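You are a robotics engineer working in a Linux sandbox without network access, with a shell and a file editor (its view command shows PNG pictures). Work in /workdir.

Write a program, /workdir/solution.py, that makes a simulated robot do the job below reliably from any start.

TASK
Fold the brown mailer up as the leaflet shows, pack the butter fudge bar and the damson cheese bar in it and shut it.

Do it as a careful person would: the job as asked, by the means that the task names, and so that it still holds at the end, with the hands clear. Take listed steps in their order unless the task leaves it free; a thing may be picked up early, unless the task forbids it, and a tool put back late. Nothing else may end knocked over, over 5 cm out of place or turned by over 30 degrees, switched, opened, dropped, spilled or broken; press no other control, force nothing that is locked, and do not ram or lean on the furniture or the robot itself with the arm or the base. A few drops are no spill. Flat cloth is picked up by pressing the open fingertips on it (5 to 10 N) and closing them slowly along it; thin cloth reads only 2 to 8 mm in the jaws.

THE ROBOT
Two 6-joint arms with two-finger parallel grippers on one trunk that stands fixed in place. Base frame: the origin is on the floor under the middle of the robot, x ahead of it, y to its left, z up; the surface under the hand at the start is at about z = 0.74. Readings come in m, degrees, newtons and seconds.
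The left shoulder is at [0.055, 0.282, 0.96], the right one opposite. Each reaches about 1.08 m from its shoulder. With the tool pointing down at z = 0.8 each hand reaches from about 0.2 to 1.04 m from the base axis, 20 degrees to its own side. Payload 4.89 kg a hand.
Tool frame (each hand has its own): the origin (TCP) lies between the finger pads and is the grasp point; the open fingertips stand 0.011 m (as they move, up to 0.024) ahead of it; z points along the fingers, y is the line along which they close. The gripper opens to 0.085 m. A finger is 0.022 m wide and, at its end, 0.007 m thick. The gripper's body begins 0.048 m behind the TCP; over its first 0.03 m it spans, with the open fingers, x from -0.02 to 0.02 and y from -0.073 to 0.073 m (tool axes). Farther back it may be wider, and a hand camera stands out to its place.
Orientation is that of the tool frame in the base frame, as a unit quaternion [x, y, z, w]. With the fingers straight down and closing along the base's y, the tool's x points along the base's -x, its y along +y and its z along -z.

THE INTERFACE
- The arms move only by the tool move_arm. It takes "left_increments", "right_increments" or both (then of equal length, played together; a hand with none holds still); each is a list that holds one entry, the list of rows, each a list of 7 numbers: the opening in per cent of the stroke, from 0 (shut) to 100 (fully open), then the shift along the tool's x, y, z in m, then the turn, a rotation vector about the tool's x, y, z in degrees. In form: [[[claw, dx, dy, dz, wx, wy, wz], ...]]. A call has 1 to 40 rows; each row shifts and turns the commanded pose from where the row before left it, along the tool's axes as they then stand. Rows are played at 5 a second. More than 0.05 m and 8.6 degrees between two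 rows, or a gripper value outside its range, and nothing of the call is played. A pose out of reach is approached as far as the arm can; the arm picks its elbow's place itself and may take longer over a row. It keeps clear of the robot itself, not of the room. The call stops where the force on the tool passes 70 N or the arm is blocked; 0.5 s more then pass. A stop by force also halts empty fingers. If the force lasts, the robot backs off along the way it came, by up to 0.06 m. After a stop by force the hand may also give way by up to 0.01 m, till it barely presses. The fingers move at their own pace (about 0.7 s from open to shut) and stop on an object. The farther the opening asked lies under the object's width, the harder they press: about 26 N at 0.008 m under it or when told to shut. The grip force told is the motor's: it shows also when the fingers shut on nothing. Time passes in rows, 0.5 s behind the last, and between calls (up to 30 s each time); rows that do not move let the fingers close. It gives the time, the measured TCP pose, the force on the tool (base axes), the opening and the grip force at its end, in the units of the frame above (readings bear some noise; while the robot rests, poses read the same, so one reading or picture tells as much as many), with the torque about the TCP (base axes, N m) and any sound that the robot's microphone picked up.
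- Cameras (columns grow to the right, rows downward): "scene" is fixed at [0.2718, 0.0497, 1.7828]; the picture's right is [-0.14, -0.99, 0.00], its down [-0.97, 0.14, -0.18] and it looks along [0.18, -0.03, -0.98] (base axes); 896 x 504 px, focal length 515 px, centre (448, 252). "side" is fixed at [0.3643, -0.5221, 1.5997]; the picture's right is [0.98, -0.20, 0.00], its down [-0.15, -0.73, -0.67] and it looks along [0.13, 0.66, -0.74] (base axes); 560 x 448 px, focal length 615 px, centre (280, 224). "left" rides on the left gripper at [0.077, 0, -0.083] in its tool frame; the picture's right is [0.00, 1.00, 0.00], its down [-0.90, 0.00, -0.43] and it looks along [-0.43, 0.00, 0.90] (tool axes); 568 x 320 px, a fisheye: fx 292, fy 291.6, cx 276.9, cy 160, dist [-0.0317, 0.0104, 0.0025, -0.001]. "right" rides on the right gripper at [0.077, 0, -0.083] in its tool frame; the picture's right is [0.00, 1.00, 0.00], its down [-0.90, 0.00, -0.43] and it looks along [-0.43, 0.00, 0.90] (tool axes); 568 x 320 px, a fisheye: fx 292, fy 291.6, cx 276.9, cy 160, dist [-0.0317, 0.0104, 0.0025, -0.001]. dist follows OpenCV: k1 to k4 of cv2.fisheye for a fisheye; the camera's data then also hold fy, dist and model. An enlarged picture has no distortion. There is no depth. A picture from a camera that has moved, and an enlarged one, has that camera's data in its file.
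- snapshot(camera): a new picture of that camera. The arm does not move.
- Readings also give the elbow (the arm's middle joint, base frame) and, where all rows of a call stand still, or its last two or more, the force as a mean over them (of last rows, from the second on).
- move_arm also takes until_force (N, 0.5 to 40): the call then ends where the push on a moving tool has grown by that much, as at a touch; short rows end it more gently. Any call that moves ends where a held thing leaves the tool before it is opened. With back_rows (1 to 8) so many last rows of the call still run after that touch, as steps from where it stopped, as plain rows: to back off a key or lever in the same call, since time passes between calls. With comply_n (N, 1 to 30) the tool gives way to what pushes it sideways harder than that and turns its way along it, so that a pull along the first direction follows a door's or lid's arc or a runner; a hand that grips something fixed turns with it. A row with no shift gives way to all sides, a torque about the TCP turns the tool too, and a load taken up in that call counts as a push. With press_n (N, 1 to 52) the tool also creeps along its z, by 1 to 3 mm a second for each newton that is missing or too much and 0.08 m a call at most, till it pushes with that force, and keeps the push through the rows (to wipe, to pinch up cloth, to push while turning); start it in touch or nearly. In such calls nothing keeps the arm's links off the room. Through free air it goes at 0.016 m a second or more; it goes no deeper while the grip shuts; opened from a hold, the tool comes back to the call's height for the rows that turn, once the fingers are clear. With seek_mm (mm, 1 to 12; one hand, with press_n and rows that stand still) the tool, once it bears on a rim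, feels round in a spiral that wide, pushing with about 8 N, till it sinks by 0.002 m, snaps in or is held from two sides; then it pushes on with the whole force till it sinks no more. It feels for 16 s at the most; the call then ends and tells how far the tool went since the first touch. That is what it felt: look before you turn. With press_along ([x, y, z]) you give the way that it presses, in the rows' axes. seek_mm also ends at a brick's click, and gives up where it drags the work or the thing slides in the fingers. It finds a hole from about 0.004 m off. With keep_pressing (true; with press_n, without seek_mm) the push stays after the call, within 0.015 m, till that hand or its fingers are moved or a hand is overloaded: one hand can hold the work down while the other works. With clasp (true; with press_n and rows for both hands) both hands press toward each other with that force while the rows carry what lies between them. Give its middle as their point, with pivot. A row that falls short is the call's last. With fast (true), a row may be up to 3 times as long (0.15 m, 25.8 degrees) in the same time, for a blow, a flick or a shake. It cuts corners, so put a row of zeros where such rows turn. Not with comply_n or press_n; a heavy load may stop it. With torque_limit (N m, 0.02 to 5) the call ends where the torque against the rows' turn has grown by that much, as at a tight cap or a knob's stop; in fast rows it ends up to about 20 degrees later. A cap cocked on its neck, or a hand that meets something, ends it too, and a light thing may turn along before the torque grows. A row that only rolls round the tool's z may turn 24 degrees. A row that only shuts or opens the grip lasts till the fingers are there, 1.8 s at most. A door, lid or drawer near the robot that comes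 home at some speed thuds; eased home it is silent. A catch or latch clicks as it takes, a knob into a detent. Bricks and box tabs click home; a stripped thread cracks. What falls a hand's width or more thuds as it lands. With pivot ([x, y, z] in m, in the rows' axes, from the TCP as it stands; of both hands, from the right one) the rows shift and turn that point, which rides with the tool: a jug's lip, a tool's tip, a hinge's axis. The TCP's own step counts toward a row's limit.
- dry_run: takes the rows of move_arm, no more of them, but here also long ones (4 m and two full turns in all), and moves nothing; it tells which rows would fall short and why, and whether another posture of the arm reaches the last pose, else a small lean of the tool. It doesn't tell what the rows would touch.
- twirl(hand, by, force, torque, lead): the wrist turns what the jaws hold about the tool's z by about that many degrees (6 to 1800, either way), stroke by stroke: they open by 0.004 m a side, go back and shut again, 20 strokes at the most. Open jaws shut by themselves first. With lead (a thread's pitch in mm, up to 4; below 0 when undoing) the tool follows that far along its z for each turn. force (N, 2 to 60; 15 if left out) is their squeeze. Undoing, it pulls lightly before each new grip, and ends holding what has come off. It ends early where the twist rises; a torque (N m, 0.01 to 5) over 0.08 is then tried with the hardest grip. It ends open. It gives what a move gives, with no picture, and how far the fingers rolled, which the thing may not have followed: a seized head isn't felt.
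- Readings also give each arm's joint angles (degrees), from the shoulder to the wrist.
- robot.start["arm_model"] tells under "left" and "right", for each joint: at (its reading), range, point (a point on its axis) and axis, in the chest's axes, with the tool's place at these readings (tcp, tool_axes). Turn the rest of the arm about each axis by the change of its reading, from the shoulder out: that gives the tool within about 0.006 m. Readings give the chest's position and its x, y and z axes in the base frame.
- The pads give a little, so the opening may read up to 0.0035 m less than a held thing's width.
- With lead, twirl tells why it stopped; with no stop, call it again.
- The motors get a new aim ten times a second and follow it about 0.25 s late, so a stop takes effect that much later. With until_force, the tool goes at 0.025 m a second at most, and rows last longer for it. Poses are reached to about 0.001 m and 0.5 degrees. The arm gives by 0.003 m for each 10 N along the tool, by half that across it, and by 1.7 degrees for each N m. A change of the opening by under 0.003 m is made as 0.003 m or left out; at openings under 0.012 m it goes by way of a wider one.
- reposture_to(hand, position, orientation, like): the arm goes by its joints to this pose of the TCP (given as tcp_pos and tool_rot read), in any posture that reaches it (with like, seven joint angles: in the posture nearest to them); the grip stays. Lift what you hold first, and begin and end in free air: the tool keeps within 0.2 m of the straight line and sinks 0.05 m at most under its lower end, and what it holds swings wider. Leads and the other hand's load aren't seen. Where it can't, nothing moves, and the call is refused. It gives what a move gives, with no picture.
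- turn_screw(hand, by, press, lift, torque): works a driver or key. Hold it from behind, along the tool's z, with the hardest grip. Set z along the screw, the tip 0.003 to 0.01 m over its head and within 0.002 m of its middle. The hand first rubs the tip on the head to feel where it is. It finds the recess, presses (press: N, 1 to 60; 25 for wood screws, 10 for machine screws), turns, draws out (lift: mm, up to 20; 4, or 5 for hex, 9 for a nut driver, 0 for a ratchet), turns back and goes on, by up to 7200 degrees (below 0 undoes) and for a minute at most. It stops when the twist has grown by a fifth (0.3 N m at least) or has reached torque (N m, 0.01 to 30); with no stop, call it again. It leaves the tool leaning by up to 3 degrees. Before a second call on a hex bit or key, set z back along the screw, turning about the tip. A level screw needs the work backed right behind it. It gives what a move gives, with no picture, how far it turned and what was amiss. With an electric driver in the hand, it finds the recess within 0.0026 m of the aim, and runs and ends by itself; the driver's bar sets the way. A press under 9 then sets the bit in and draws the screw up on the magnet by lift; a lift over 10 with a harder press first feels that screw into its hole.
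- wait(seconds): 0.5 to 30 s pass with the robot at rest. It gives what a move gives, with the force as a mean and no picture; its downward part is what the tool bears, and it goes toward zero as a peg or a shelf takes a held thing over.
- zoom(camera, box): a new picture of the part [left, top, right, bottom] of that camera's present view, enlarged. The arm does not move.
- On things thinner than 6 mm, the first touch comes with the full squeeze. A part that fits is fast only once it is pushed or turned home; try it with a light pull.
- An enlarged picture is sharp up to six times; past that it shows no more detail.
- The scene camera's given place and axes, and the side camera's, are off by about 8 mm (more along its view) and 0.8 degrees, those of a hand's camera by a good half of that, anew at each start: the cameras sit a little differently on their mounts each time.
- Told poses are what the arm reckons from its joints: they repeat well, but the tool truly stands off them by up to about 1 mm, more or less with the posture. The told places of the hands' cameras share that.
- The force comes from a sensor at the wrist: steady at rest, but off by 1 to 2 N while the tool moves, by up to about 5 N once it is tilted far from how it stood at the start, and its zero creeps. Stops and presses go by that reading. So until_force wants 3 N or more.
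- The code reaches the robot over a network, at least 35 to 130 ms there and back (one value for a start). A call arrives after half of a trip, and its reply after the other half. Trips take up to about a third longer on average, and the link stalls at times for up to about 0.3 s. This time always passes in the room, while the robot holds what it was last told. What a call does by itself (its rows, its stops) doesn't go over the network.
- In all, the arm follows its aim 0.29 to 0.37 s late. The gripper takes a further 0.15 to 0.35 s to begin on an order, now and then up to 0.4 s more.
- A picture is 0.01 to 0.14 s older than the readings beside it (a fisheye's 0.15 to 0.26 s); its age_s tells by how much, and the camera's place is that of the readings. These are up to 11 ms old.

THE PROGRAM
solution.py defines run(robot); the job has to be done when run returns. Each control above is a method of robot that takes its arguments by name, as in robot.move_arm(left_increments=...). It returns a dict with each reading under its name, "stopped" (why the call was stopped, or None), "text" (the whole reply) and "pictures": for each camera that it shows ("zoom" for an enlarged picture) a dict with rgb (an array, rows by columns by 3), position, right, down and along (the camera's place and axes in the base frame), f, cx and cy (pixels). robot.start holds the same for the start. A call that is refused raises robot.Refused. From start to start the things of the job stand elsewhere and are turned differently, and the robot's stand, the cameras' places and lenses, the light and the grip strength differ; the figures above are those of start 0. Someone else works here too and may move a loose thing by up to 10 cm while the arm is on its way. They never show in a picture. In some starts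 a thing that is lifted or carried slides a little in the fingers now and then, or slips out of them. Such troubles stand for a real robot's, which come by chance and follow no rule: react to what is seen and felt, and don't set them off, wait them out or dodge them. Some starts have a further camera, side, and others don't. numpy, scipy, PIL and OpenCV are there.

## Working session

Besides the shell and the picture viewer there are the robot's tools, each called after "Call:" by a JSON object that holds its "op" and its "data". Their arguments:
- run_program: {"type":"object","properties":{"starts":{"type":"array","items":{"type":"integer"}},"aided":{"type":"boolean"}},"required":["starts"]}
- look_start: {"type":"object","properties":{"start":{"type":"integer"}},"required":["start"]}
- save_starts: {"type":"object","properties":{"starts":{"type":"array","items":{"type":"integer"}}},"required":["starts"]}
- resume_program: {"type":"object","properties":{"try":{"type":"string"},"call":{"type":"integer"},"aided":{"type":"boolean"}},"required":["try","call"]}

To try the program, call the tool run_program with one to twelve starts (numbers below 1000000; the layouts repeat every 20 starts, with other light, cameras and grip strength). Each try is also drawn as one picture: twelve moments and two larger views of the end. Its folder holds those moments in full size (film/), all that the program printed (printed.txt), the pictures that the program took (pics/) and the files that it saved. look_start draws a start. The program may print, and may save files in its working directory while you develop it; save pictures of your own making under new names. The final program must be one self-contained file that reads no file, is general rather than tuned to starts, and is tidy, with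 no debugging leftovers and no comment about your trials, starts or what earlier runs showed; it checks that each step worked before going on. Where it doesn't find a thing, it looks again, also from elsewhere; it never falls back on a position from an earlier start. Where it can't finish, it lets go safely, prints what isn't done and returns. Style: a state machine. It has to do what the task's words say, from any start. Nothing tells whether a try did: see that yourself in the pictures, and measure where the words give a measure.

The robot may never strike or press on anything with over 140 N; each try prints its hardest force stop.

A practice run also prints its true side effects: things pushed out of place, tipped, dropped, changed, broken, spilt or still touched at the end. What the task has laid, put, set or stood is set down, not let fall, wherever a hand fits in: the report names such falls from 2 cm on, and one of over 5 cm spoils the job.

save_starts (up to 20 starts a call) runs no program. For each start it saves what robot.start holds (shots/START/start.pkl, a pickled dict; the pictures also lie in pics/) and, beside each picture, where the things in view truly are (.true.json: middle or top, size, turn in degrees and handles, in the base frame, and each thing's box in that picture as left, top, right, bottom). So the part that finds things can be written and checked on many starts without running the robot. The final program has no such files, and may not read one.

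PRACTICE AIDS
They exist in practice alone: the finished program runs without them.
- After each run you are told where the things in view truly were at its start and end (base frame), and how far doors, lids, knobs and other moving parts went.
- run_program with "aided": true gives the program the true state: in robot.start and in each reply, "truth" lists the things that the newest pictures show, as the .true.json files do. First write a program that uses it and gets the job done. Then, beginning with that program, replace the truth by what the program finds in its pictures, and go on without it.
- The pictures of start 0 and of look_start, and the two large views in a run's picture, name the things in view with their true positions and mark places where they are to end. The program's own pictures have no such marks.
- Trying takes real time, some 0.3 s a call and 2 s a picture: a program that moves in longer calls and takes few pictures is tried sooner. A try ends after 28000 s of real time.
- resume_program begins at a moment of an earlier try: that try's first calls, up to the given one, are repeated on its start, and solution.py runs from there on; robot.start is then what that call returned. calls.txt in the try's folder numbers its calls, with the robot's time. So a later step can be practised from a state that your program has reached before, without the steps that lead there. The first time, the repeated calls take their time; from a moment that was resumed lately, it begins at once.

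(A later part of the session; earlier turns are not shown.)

View /workdir/pics/f.png

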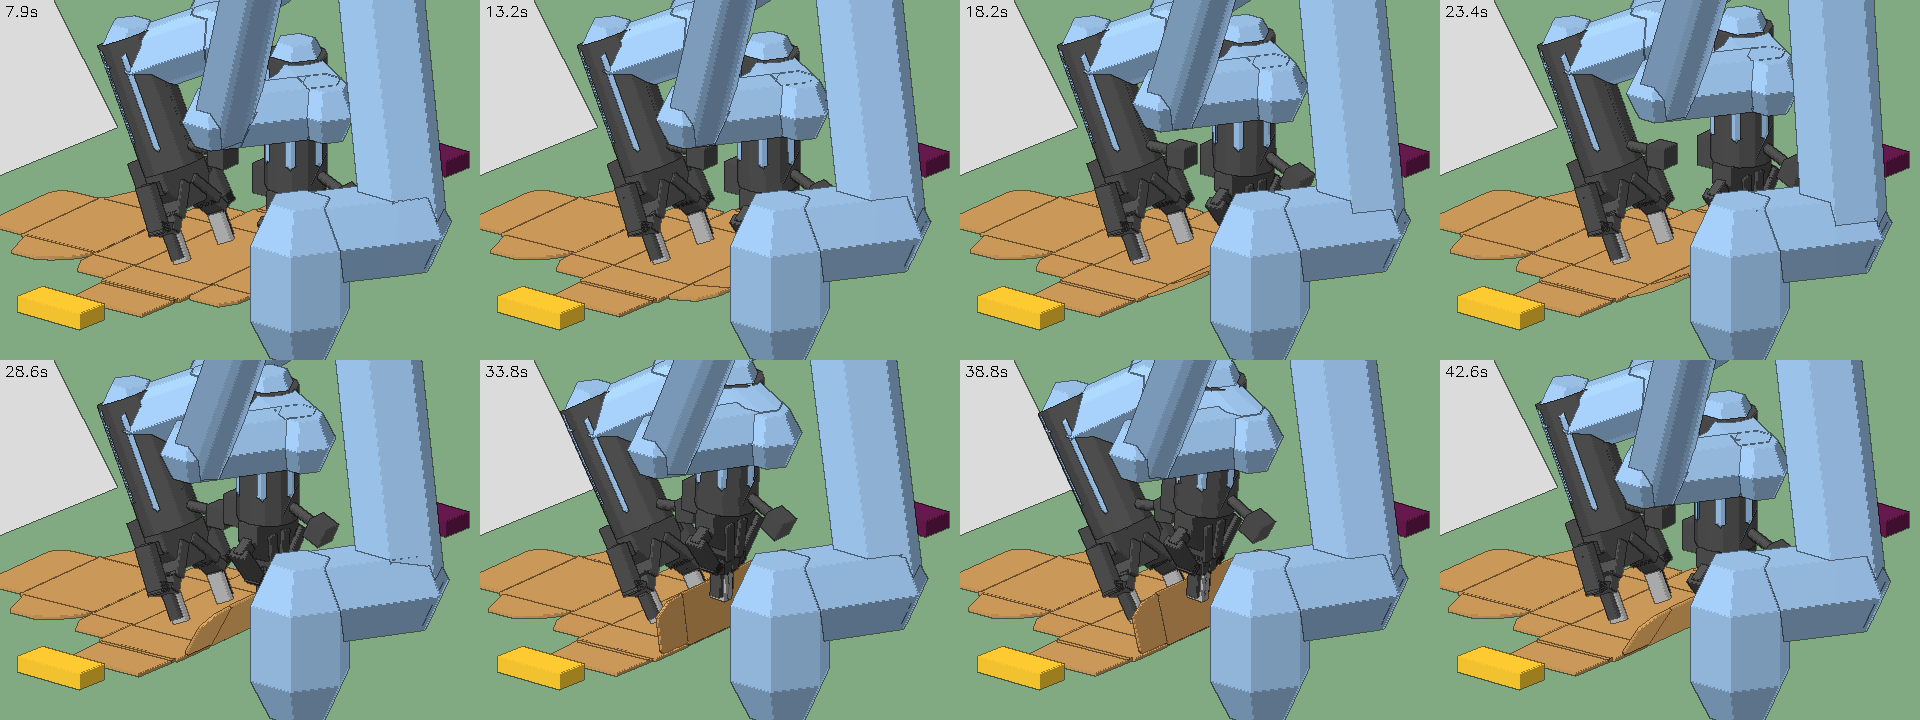

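```bash
cd /workdir && ls -la . dev runs pics && cat dev/lib0.py
```

```text
.:
total 44
drwxr-xr-x  7 agent agent 4096 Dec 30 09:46 .
drwxr-xr-x 22 root  root  4096 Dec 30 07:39 ..
drwxr-xr-x  2 agent agent 4096 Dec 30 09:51 dev
-rwxr-xr-x  1 agent agent  102 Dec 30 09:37 last.sh
drwxr-xr-x  2 agent agent 4096 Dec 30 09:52 pics
drwxr-xr-x 10 agent agent 4096 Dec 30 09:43 runs
drwxr-xr-x 22 agent agent 4096 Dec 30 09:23 shots
-rw-r--r--  1 agent agent 5949 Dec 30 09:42 solution.py
drwxr-xr-x  3 agent agent 4096 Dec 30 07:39 start0

dev:
total 56
drwxr-xr-x 2 agent agent  4096 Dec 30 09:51 .
drwxr-xr-x 7 agent agent  4096 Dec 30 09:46 ..
-rw-r--r-- 1 agent agent  4263 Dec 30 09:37 lib0.py
-rw-r--r-- 1 agent agent   837 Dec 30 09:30 rect.py
-rw-r--r-- 1 agent agent  1047 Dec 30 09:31 rect2.py
-rw-r--r-- 1 agent agent 16864 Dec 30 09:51 sim.py
-rw-r--r-- 1 agent agent  1489 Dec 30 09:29 t1.py
-rw-r--r-- 1 agent agent   993 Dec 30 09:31 t2.py
-rw-r--r-- 1 agent agent  1686 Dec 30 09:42 t3.py

pics:
total 20808
drwxr-xr-x 2 agent agent    4096 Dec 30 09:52 .
drwxr-xr-x 7 agent agent    4096 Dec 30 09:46 ..
-rw-r--r-- 1 agent agent  412641 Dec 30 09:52 f.png
-rw-r--r-- 1 agent agent 2626117 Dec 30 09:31 grip.png
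-rw-r--r-- 1 agent agent 2864252 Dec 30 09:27 leaf.png
-rw-r--r-- 1 agent agent 3970424 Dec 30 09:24 mont0.png
-rw-r--r-- 1 agent agent 3687306 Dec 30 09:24 mont12.png
-rw-r--r-- 1 agent agent 1428304 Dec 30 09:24 mont18.png
-rw-r--r-- 1 agent agent 4080893 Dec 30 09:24 mont6.png
-rw-r--r-- 1 agent agent 2208028 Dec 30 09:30 rect.png

runs:
total 40
drwxr-xr-x 10 agent agent 4096 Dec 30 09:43 .
drwxr-xr-x  7 agent agent 4096 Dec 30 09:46 ..
drwxr-xr-x  4 agent agent 4096 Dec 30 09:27 002_start5
drwxr-xr-x  4 agent agent 4096 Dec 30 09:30 003_start3
drwxr-xr-x  4 agent agent 4096 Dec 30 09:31 004_start3
drwxr-xr-x  4 agent agent 4096 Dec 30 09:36 005_start3
drwxr-xr-x  4 agent agent 4096 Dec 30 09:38 006_start3
drwxr-xr-x  4 agent agent 4096 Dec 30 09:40 007_start3
drwxr-xr-x  4 agent agent 4096 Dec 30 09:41 008_start3
drwxr-xr-x  4 agent agent 4096 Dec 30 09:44 009_start3
import numpy as np, cv2, json, time
from scipy.spatial.transform import Rotation as Rot, Slerp
np.set_printoptions(precision=4, suppress=True, linewidth=200)
def unit(v):
    v=np.asarray(v,float); return v/np.linalg.norm(v)
def frame(z,y):
    z=unit(z); y=np.asarray(y,float); y=unit(y-z*(y@z)); return np.column_stack([np.cross(y,z),y,z])
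def rot(ax,deg): return Rot.from_rotvec(unit(ax)*np.radians(deg)).as_matrix()
class Rig:
    def __init__(s,robot):
        s.r=robot; s.last=robot.start; s.n=0
        s.p={};s.R={};s.g={}
        for h in('left','right'):
            s.sync(h); s.g[h]=float(np.clip(s.last[h+'_opening']/0.085*100,0,100))
    def meas(s,h): return np.array(s.last[h+'_tcp_pos']), Rot.from_quat(s.last[h+'_tool_rot']).as_matrix()
    def sync(s,h): s.p[h],s.R[h]=s.meas(h)
    def rows(s,h,way,step,dang):
        p,R,g=s.p[h],s.R[h],s.g[h]; out=[]
        for (q,Q,G) in way:
            w=Rot.from_matrix(R.T@Q).as_rotvec()
            n=max(1,int(np.ceil(np.linalg.norm(q-p)/step)),int(np.ceil(np.degrees(np.linalg.norm(w))/dang)))
            d=(q-p)/n
            for i in range(n):
                out.append([float(G),*map(float,R.T@d),*map(float,np.degrees(w/n))])
                R=R@Rot.from_rotvec(w/n).as_matrix()
            p=q;g=G
        return out,p,R,g
    def move(s,left=None,right=None,step=0.03,dang=8,**kw):
        rs={}
        for h,way in(('left',left),('right',right)):
            if way is not None:
                rs[h],s.p[h],s.R[h],s.g[h]=s.rows(h,way,step,dang)
        n=max(len(v) for v in rs.values())
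        for h in rs: rs[h]+= [[s.g[h],0,0,0,0,0,0]]*(n-len(rs[h]))
        for i in range(0,n,40):
            t=time.time()
            s.last=s.r.move_arm(**{h+'_increments':[v[i:i+40]] for h,v in rs.items()},**kw)
            s.n+=1
            if s.last['stopped']:
                for h in rs: s.sync(h)
                break
        for h in rs:
            p,R=s.meas(h)
            B=getattr(s,'B',None)
            if B is None: continue
            f=lambda v: ' '.join(f'{x:.1f}' for x in v)
            print(f"[{s.n}] {s.last['time']:.0f}s {h[0]} tip({f(B.loc(p+R[:,2]*TIP))}) e({f(B.M.T@(p-s.p[h])*1000)}) {np.degrees(Rot.from_matrix(R.T@s.R[h]).magnitude()):.1f}d F({f(B.M.T@s.last[h+'_contact_force'])}) o{s.last[h+'_opening']*1000:.0f}",(s.last['stopped'] or '')[:90].replace('the force on the tool changed by as much as was asked','touch')[:60], s.last.get('sound') or '', short(s))
        return s.last
    def truth(s,r=None):
        r=r or s.last
        return {t['name'].replace('brown mailer ',''):t for t in r.get('truth',[])}
    def save(s,n,r,c='zoom'):
        cv2.imwrite(n+'.png', r['pictures'][c]['rgb'][:,:,::-1])
Z=np.array([0,0,1.]); TIP=0.0234
class Box:
    def __init__(s,c,yaw):
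        a=np.radians(yaw); s.c=np.array([c[0],c[1],0.74]); s.U=np.array([np.cos(a),np.sin(a),0]); s.V=np.array([-np.sin(a),np.cos(a),0]); s.M=np.column_stack([s.U,s.V,Z])
    def __call__(s,u,v,z): return s.c+s.M@np.array([u,v,z])/1000
    def loc(s,p): return s.M.T@(p-s.c)*1000
def tip(p,R,g=0,off=(0,0,TIP)): return (p-R@np.array(off),R,g)
def look(g,B,uvz=(0,0,30),cam='scene',w=130,name=None,show=True):
    P=g.r.start['pictures'][cam]
    d=B(*uvz)-P['position']; x=P['cx']+P['f']*(d@P['right'])/(d@P['along']); y=P['cy']+P['f']*(d@P['down'])/(d@P['along'])
    H,W=P['rgb'].shape[:2]; h=w*H/W
    r=g.r.zoom(camera=cam,box=[int(max(0,x-w)),int(max(0,y-h)),int(min(W,x+w)),int(min(H,y+h))])
    if name: g.save(name,r)
    if show: angles(g,r,B)
    return r
def angles(g,r=None,B=None):
    T=g.truth(r)
    print('   ',', '.join(f"{n} {t['now']:.0f}" for n,t in sorted(T.items()) if 'now' in t), ('| base',B.loc(np.array(T['brown mailer']['centre'])).round(1).tolist(),T['brown mailer']['yaw'],T['brown mailer']['tilt']) if 'brown mailer' in T and B else '')

def short(g,r=None):
    T=g.truth(r); B=g.B
    o=' '.join(''.join(w[0] for w in n.split()).upper()+f"{t['now']:.0f}" for n,t in sorted(T.items()) if 'now' in t and abs(t['now'])>1)
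    if 'brown mailer' in T:
        t=T['brown mailer']; c=B.loc(np.array(t['centre'])); o+=f" @{c[0]:.0f},{c[1]:.0f},{c[2]:.0f} y{t['yaw']:.0f} t{t['tilt']}"
    return o
def angles(g,r=None,B=None): print('   ',short(g,r))
```

View /workdir/start0/pics/000_scene.png

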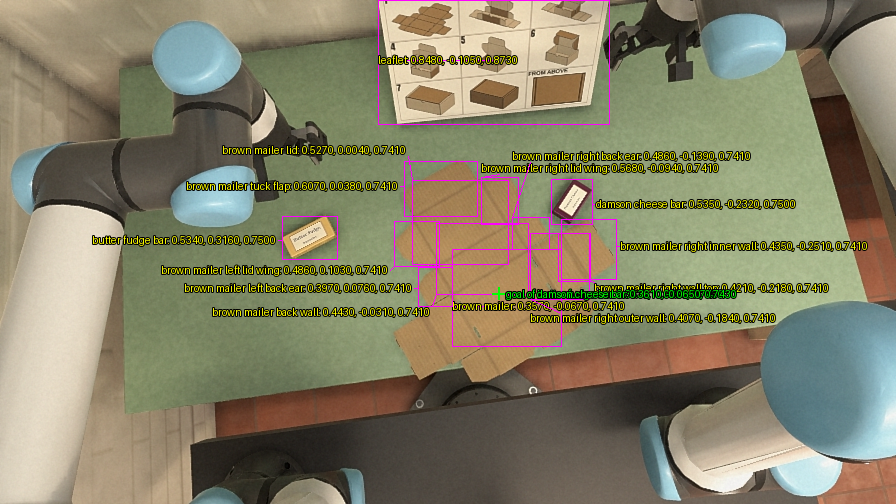

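View /workdir/pics/leaf.png

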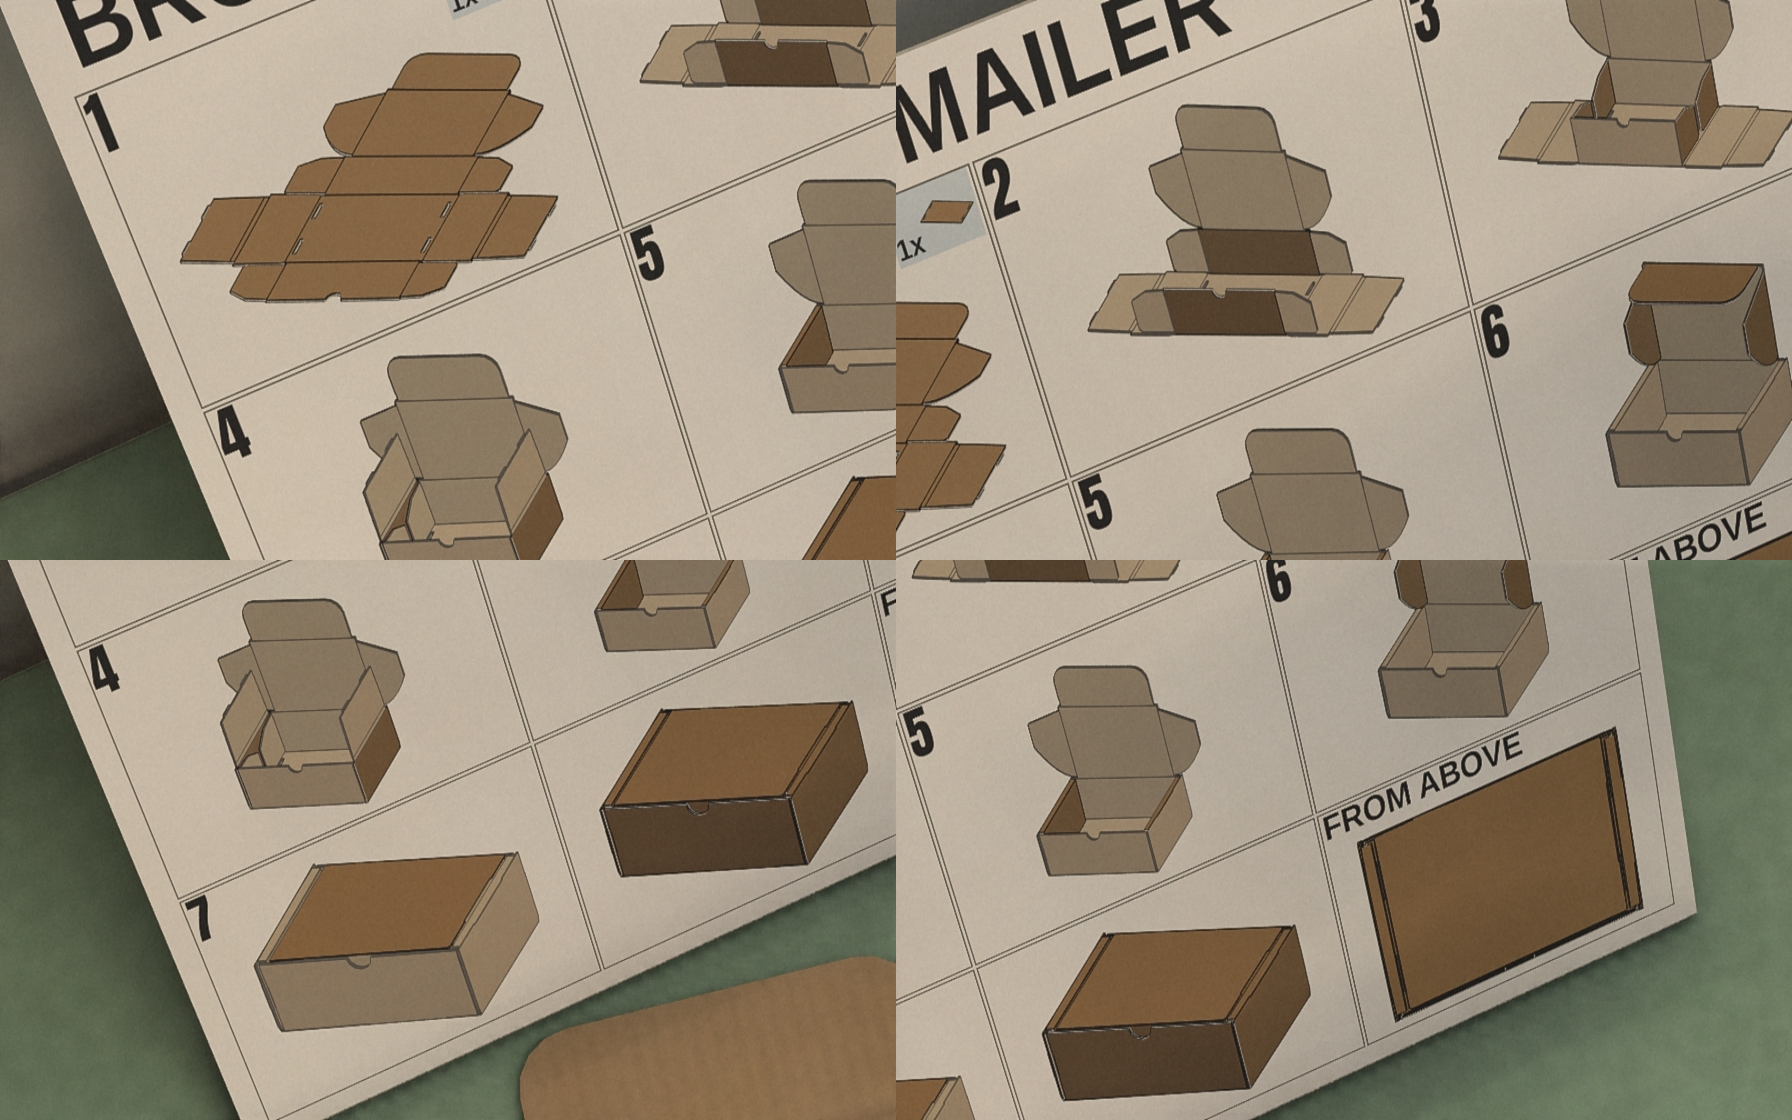

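```bash
cd /workdir && python3 -c "
import json,glob
for s in range(20):
    T=json.load(open(f'shots/{s}/pics/000_scene.true.json'))
    if s==3: print(json.dumps(T)[:3000])
    L=T if isinstance(T,list) else T.get('things',T)
    o=[]
    for t in L:
        if t['name'] in('brown mailer','leaflet','butter fudge bar','damson cheese bar'):
            o.append(t['name'][:6]+' '+' '.join(f'{x:.3f}' for x in t['centre'][:2])+f' {t[\"yaw\"]:.0f}')
    print(s,' | '.join(sorted(o)))
"; cat runs/009_start3/printed.txt | cut -c1-200 | head -50
```

```text
0 brown  0.357 -0.067 -67 | butter 0.534 0.316 -70 | damson 0.535 -0.232 -42 | leafle 0.848 -0.105 -92
1 brown  0.595 0.089 -145 | butter 0.603 0.396 -153 | damson 0.647 -0.319 -32
2 brown  0.499 -0.126 66 | butter 0.570 0.188 -156 | damson 0.634 -0.382 -32 | leafle 0.885 -0.096 -88
{"time_s": 0.0, "things": [{"name": "brown mailer", "centre": [0.488, 0.071, 0.741], "size": [0.186, 0.118, 0.003], "yaw": -86.0, "tilt": 0, "foot_top_z": [0.74, 0.743], "box": [401, 233, 508, 308]}, {"name": "butter fudge bar", "centre": [0.469, 0.395, 0.75], "size": [0.1, 0.048, 0.02], "yaw": 154.0, "tilt": 0, "foot_top_z": [0.74, 0.76], "box": [254, 260, 303, 320]}, {"name": "brown mailer inside", "top": [0.492, 0.071, 0.743], "size": [0.142, 0.091], "yaw": -86.0}, {"name": "damson cheese bar", "centre": [0.508, -0.238, 0.75], "size": [0.085, 0.046, 0.02], "yaw": 163.0, "tilt": 0, "foot_top_z": [0.74, 0.76], "box": [601, 224, 635, 274]}, {"name": "brown mailer right wall top", "centre": [0.498, -0.093, 0.741], "moves": "turns", "axis": [-1.0, -0.06, 0.0], "pivot": [0.498, -0.089, 0.741], "now": 0.0, "shut_open": [90.0, 0.0], "box": [535, 230, 547, 290]}, {"name": "brown mailer right back ear", "centre": [0.586, -0.04, 0.741], "handles": [[0.583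, -0.06, 0.741]], "moves": "turns", "axis": [-1.0, -0.06, 0.0], "pivot": [0.586, -0.013, 0.741], "now": 0.0, "shut_open": [90.0, 0.0], "box": [493, 200, 525, 232]}, {"name": "brown mailer left lid wing", "centre": [0.665, 0.189, 0.741], "handles": [[0.675, 0.215, 0.741]], "moves": "turns", "axis": [1.0, 0.06, 0.0], "pivot": [0.664, 0.164, 0.741], "now": 0.0, "shut_open": [90.0, 0.0], "box": [368, 157, 403, 209]}, {"name": "brown mailer right outer wall", "centre": [0.495, -0.056, 0.741], "moves": "turns", "axis": [-1.0, -0.06, 0.0], "pivot": [0.493, -0.022, 0.741], "now": -0.0, "shut_open": [90.0, 0.0], "box": [499, 229, 544, 296]}, {"name": "brown mailer right inner wall", "centre": [0.5, -0.129, 0.741], "handles": [[0.502, -0.154, 0.741]], "moves": "turns", "axis": [-1.0, -0.06, 0.0], "pivot": [0.498, -0.096, 0.741], "now": 0.0, "shut_open": [90.0, 0.0], "box": [538, 228, 582, 289]}, {"name": "brown mailer left back ear", "centre": [0.571, 0.192, 0.741], "handles": [[0.566, 0.213, 0.741]], "moves": "turns", "axis": [1.0, 0.06, 0.0], "pivot": [0.575, 0.166, 0.741], "now": 0.0, "shut_open": [90.0, 0.0], "box": [371, 212, 402, 247]}, {"name": "brown mailer left inner wall", "centre": [0.475, 0.271, 0.741], "handles": [[0.474, 0.296, 0.741]], "moves": "turns", "axis": [1.0, 0.06, 0.0], "pivot": [0.477, 0.238, 0.741], "now": 0.0, "shut_open": [90.0, 0.0], "box": [327, 252, 368, 314]}, {"name": "brown mailer left wall top", "centre": [0.477, 0.234, 0.741], "moves": "turns", "axis": [1.0, 0.06, 0.0], "pivot": [0.478, 0.231, 0.741], "now": 0.0, "shut_open": [90.0, 0.0], "box": [362, 251, 371, 311]}, {"name": "brown mailer right lid wing", "centre": [0.678, -0.025, 0.741], "handles": [[0.691, -0.049, 0.741]], "moves": "turns", "axis": [-1.0, -0.06, 0.0], "pivot": [0.674, 0.0, 0.741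], "now": 0.0, "shut_open": [90.0, 0.0], "box": [481, 147, 514, 199]}, {"name": "brown mailer left outer wall", "centre": [0.48, 0.198, 0.741], "moves": "turns", "axis": [1.0, 0.06, 0.0], "pivot": [0.482, 0.164, 0.741], "now": -0.0, "
3 brown  0.488 0.071 -86 | butter 0.469 0.395 154 | damson 0.508 -0.238 163
4 brown  0.612 0.040 -141 | butter 0.597 0.352 96 | damson 0.657 -0.334 -142
5 brown  0.590 0.139 -103 | butter 0.734 0.370 165 | damson 0.732 -0.195 179
6 brown  0.554 -0.071 -118 | butter 0.709 0.405 -54 | damson 0.829 -0.315 -175
7 brown  0.508 0.041 -87 | butter 0.593 0.296 -8 | damson 0.649 -0.237 -26 | leafle 0.954 -0.063 -91
8 brown  0.662 -0.160 0 | butter 0.773 0.239 101 | damson 0.721 -0.452 -132
9 brown  0.417 0.019 -119 | butter 0.572 0.336 -73 | damson 0.422 -0.356 172
10 brown  0.510 0.044 -99 | butter 0.757 0.374 60 | damson 0.570 -0.247 -131
11 brown  0.483 -0.024 -85 | butter 0.408 0.266 -41 | damson 0.669 -0.449 62
12 brown  0.594 -0.105 -126 | butter 0.704 0.290 -155 | damson 0.643 -0.393 -81
13 brown  0.381 -0.046 -59 | butter 0.530 0.222 154 | damson 0.513 -0.349 -139 | leafle 0.802 0.044 -76
14 brown  0.500 0.049 -78 | butter 0.549 0.434 76 | damson 0.628 -0.257 88
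15 brown  0.436 0.053 -105 | butter 0.586 0.371 -61 | damson 0.480 -0.307 -14 | leafle 0.861 0.133 -88
16 brown  0.458 -0.141 -79 | butter 0.648 0.313 -72 | damson 0.612 -0.279 -120
17 brown  0.522 -0.026 -105 | butter 0.648 0.255 128 | damson 0.696 -0.331 148
18 brown  0.443 0.040 -60 | butter 0.524 0.347 -159 | damson 0.463 -0.354 139
19 brown  0.522 -0.148 24 | butter 0.581 0.275 5 | damson 0.684 -0.334 31
[1] 4s l tip(-29.7 -150.0 80.1) e(0.3 -0.1 0.1) 0.2d F(-0.0 -0.1 -0.1) o0    @0,0,1 y-86 t0
[1] 4s r tip(-9.6 6.4 68.3) e(0.3 -0.3 -0.5) 0.2d F(0.3 0.3 0.3) o85    @0,0,1 y-86 t0
[2] 5s l tip(-29.7 -145.2 10.2) e(0.3 -0.2 0.2) 0.2d F(0.0 0.2 -0.2) o0    @0,0,1 y-86 t0
[2] 5s r tip(-9.9 6.7 3.3) e(0.0 -0.1 -0.5) 0.2d F(0.6 0.5 0.5) o85    @0,0,1 y-86 t0
[3] 7s r tip(-9.9 6.7 -4.3) e(0.0 0.0 0.0) 0.0d F(0.3 0.6 2.1) o85 stopped in row 7 (right hand): touch; the    @0,0,1 y-86 t0
[4] 8s r tip(-10.2 6.6 -5.1) e(-0.3 -0.2 12.2) 0.2d F(5.3 -8.8 33.0) o86    @0,0,1 y-86 t0
     @0,0,1 y-86 t0
[5] 9s l tip(-29.5 -140.7 0.6) e(0.5 -0.7 0.6) 0.2d F(-0.1 0.2 0.0) o0    @0,0,1 y-86 t0
[6] 11s l tip(-30.4 -134.1 0.9) e(-0.4 -3.8 0.9) 0.7d F(-1.1 -12.5 2.1) o0    @0,2,1 y-87 t0
      th -0.0 radial 12.5 tang -2.1
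[7] 13s l tip(-30.6 -133.9 5.3) e(-0.6 -3.7 -0.0) 0.7d F(-0.5 -10.7 -1.1) o0   FW4 @0,3,1 y-87 t0
      th 3.7 radial 10.6 tang 1.8
[8] 14s l tip(-30.6 -133.3 10.6) e(-0.5 -3.7 -0.0) 0.7d F(-0.3 -8.8 -0.8) o0   FW8 @0,3,1 y-87 t0
      th 8.3 radial 8.6 tang 2.1
[9] 16s l tip(-30.5 -132.3 15.3) e(-0.5 -3.7 -0.5) 0.7d F(-0.3 -9.5 -1.0) o0   FW13 @0,3,1 y-87 t0
      th 12.7 radial 9.0 tang 3.1
[10] 18s l tip(-30.8 -131.1 20.4) e(-0.8 -4.0 -0.6) 0.7d F(-0.6 -10.0 -1.2) o0   FW17 @0,3,1 y-87 t0
      th 17.0 radial 9.2 tang 4.1
[11] 20s l tip(-30.5 -126.8 31.4) e(-0.5 -4.0 0.7) 0.6d F(-1.5 -9.9 0.8) o0   FW27 @0,3,1 y-87 t0
      th 27.0 radial 9.2 tang 3.8
[12] 21s l tip(-30.4 -117.4 45.5) e(-0.3 -4.0 1.9) 0.6d F(-3.0 -10.7 4.5) o0   FW42 @0,3,1 y-87 t0
      th 41.5 radial 11.0 tang 3.7
[13] 23s l tip(-30.2 -104.6 56.7) e(-0.2 -3.7 3.1) 0.4d F(-2.5 -9.0 8.1) o0   FW57 @0,3,1 y-87 t0
      th 56.6 radial 11.7 tang 3.0
[14] 25s l tip(-29.3 -154.4 49.4) e(0.7 -0.7 0.7) 0.3d F(0.2 0.8 0.4) o0   FW25 @0,3,1 y-87 t0
[15] 26s l tip(-29.8 -166.8 5.5) e(0.2 -0.9 0.4) 0.3d F(0.0 0.3 0.2) o0   FW25 @0,3,1 y-87 t0
[16] 29s l tip(-29.5 -72.7 48.6) e(0.4 -2.2 1.6) 0.3d F(0.4 -2.7 0.8) o0   FW86 @0,3,1 y-87 t0
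      th 86.5 radial 1.0 tang 2.7
[17] 31s l tip(-29.4 -129.0 15.0) e(0.5 -1.2 1.5) 0.3d F(0.0 0.1 0.2) o0   FW43 @0,3,1 y-87 t0
[18] 35s l tip(-29.3 -48.3 45.1) e(0.6 -1.5 2.1) 0.4d F(0.7 -3.3 3.1) o0   FW115 @0,3,1 y-87 t0
      th 114.9 radial 1.4 tang 4.3
[19] 38s l tip(-30.0 -131.9 8.2) e(-0.1 -1.1 0.9) 0.3d F(0.4 0.7 0.8) o0   FW59 @0,3,1 y-87 t0
[20] 42s l tip(-28.5 -38.8 44.0) e(1.3 -2.9 8.2) 2.4d F(-0.4 -12.5 18.5) o0   FW125 @0,3,1 y-87 t0
      th 125.1 radial 7.9 tang 20.9
[21] 45s l tip(-28.9 -130.5 11.7) e(1.0 -1.1 1.3) 0.2d F(-0.1 0.8 0.8) o0   FW66 @0,3,1 y-87 t0
    FW66 @0,3,1 y-87 t0
```

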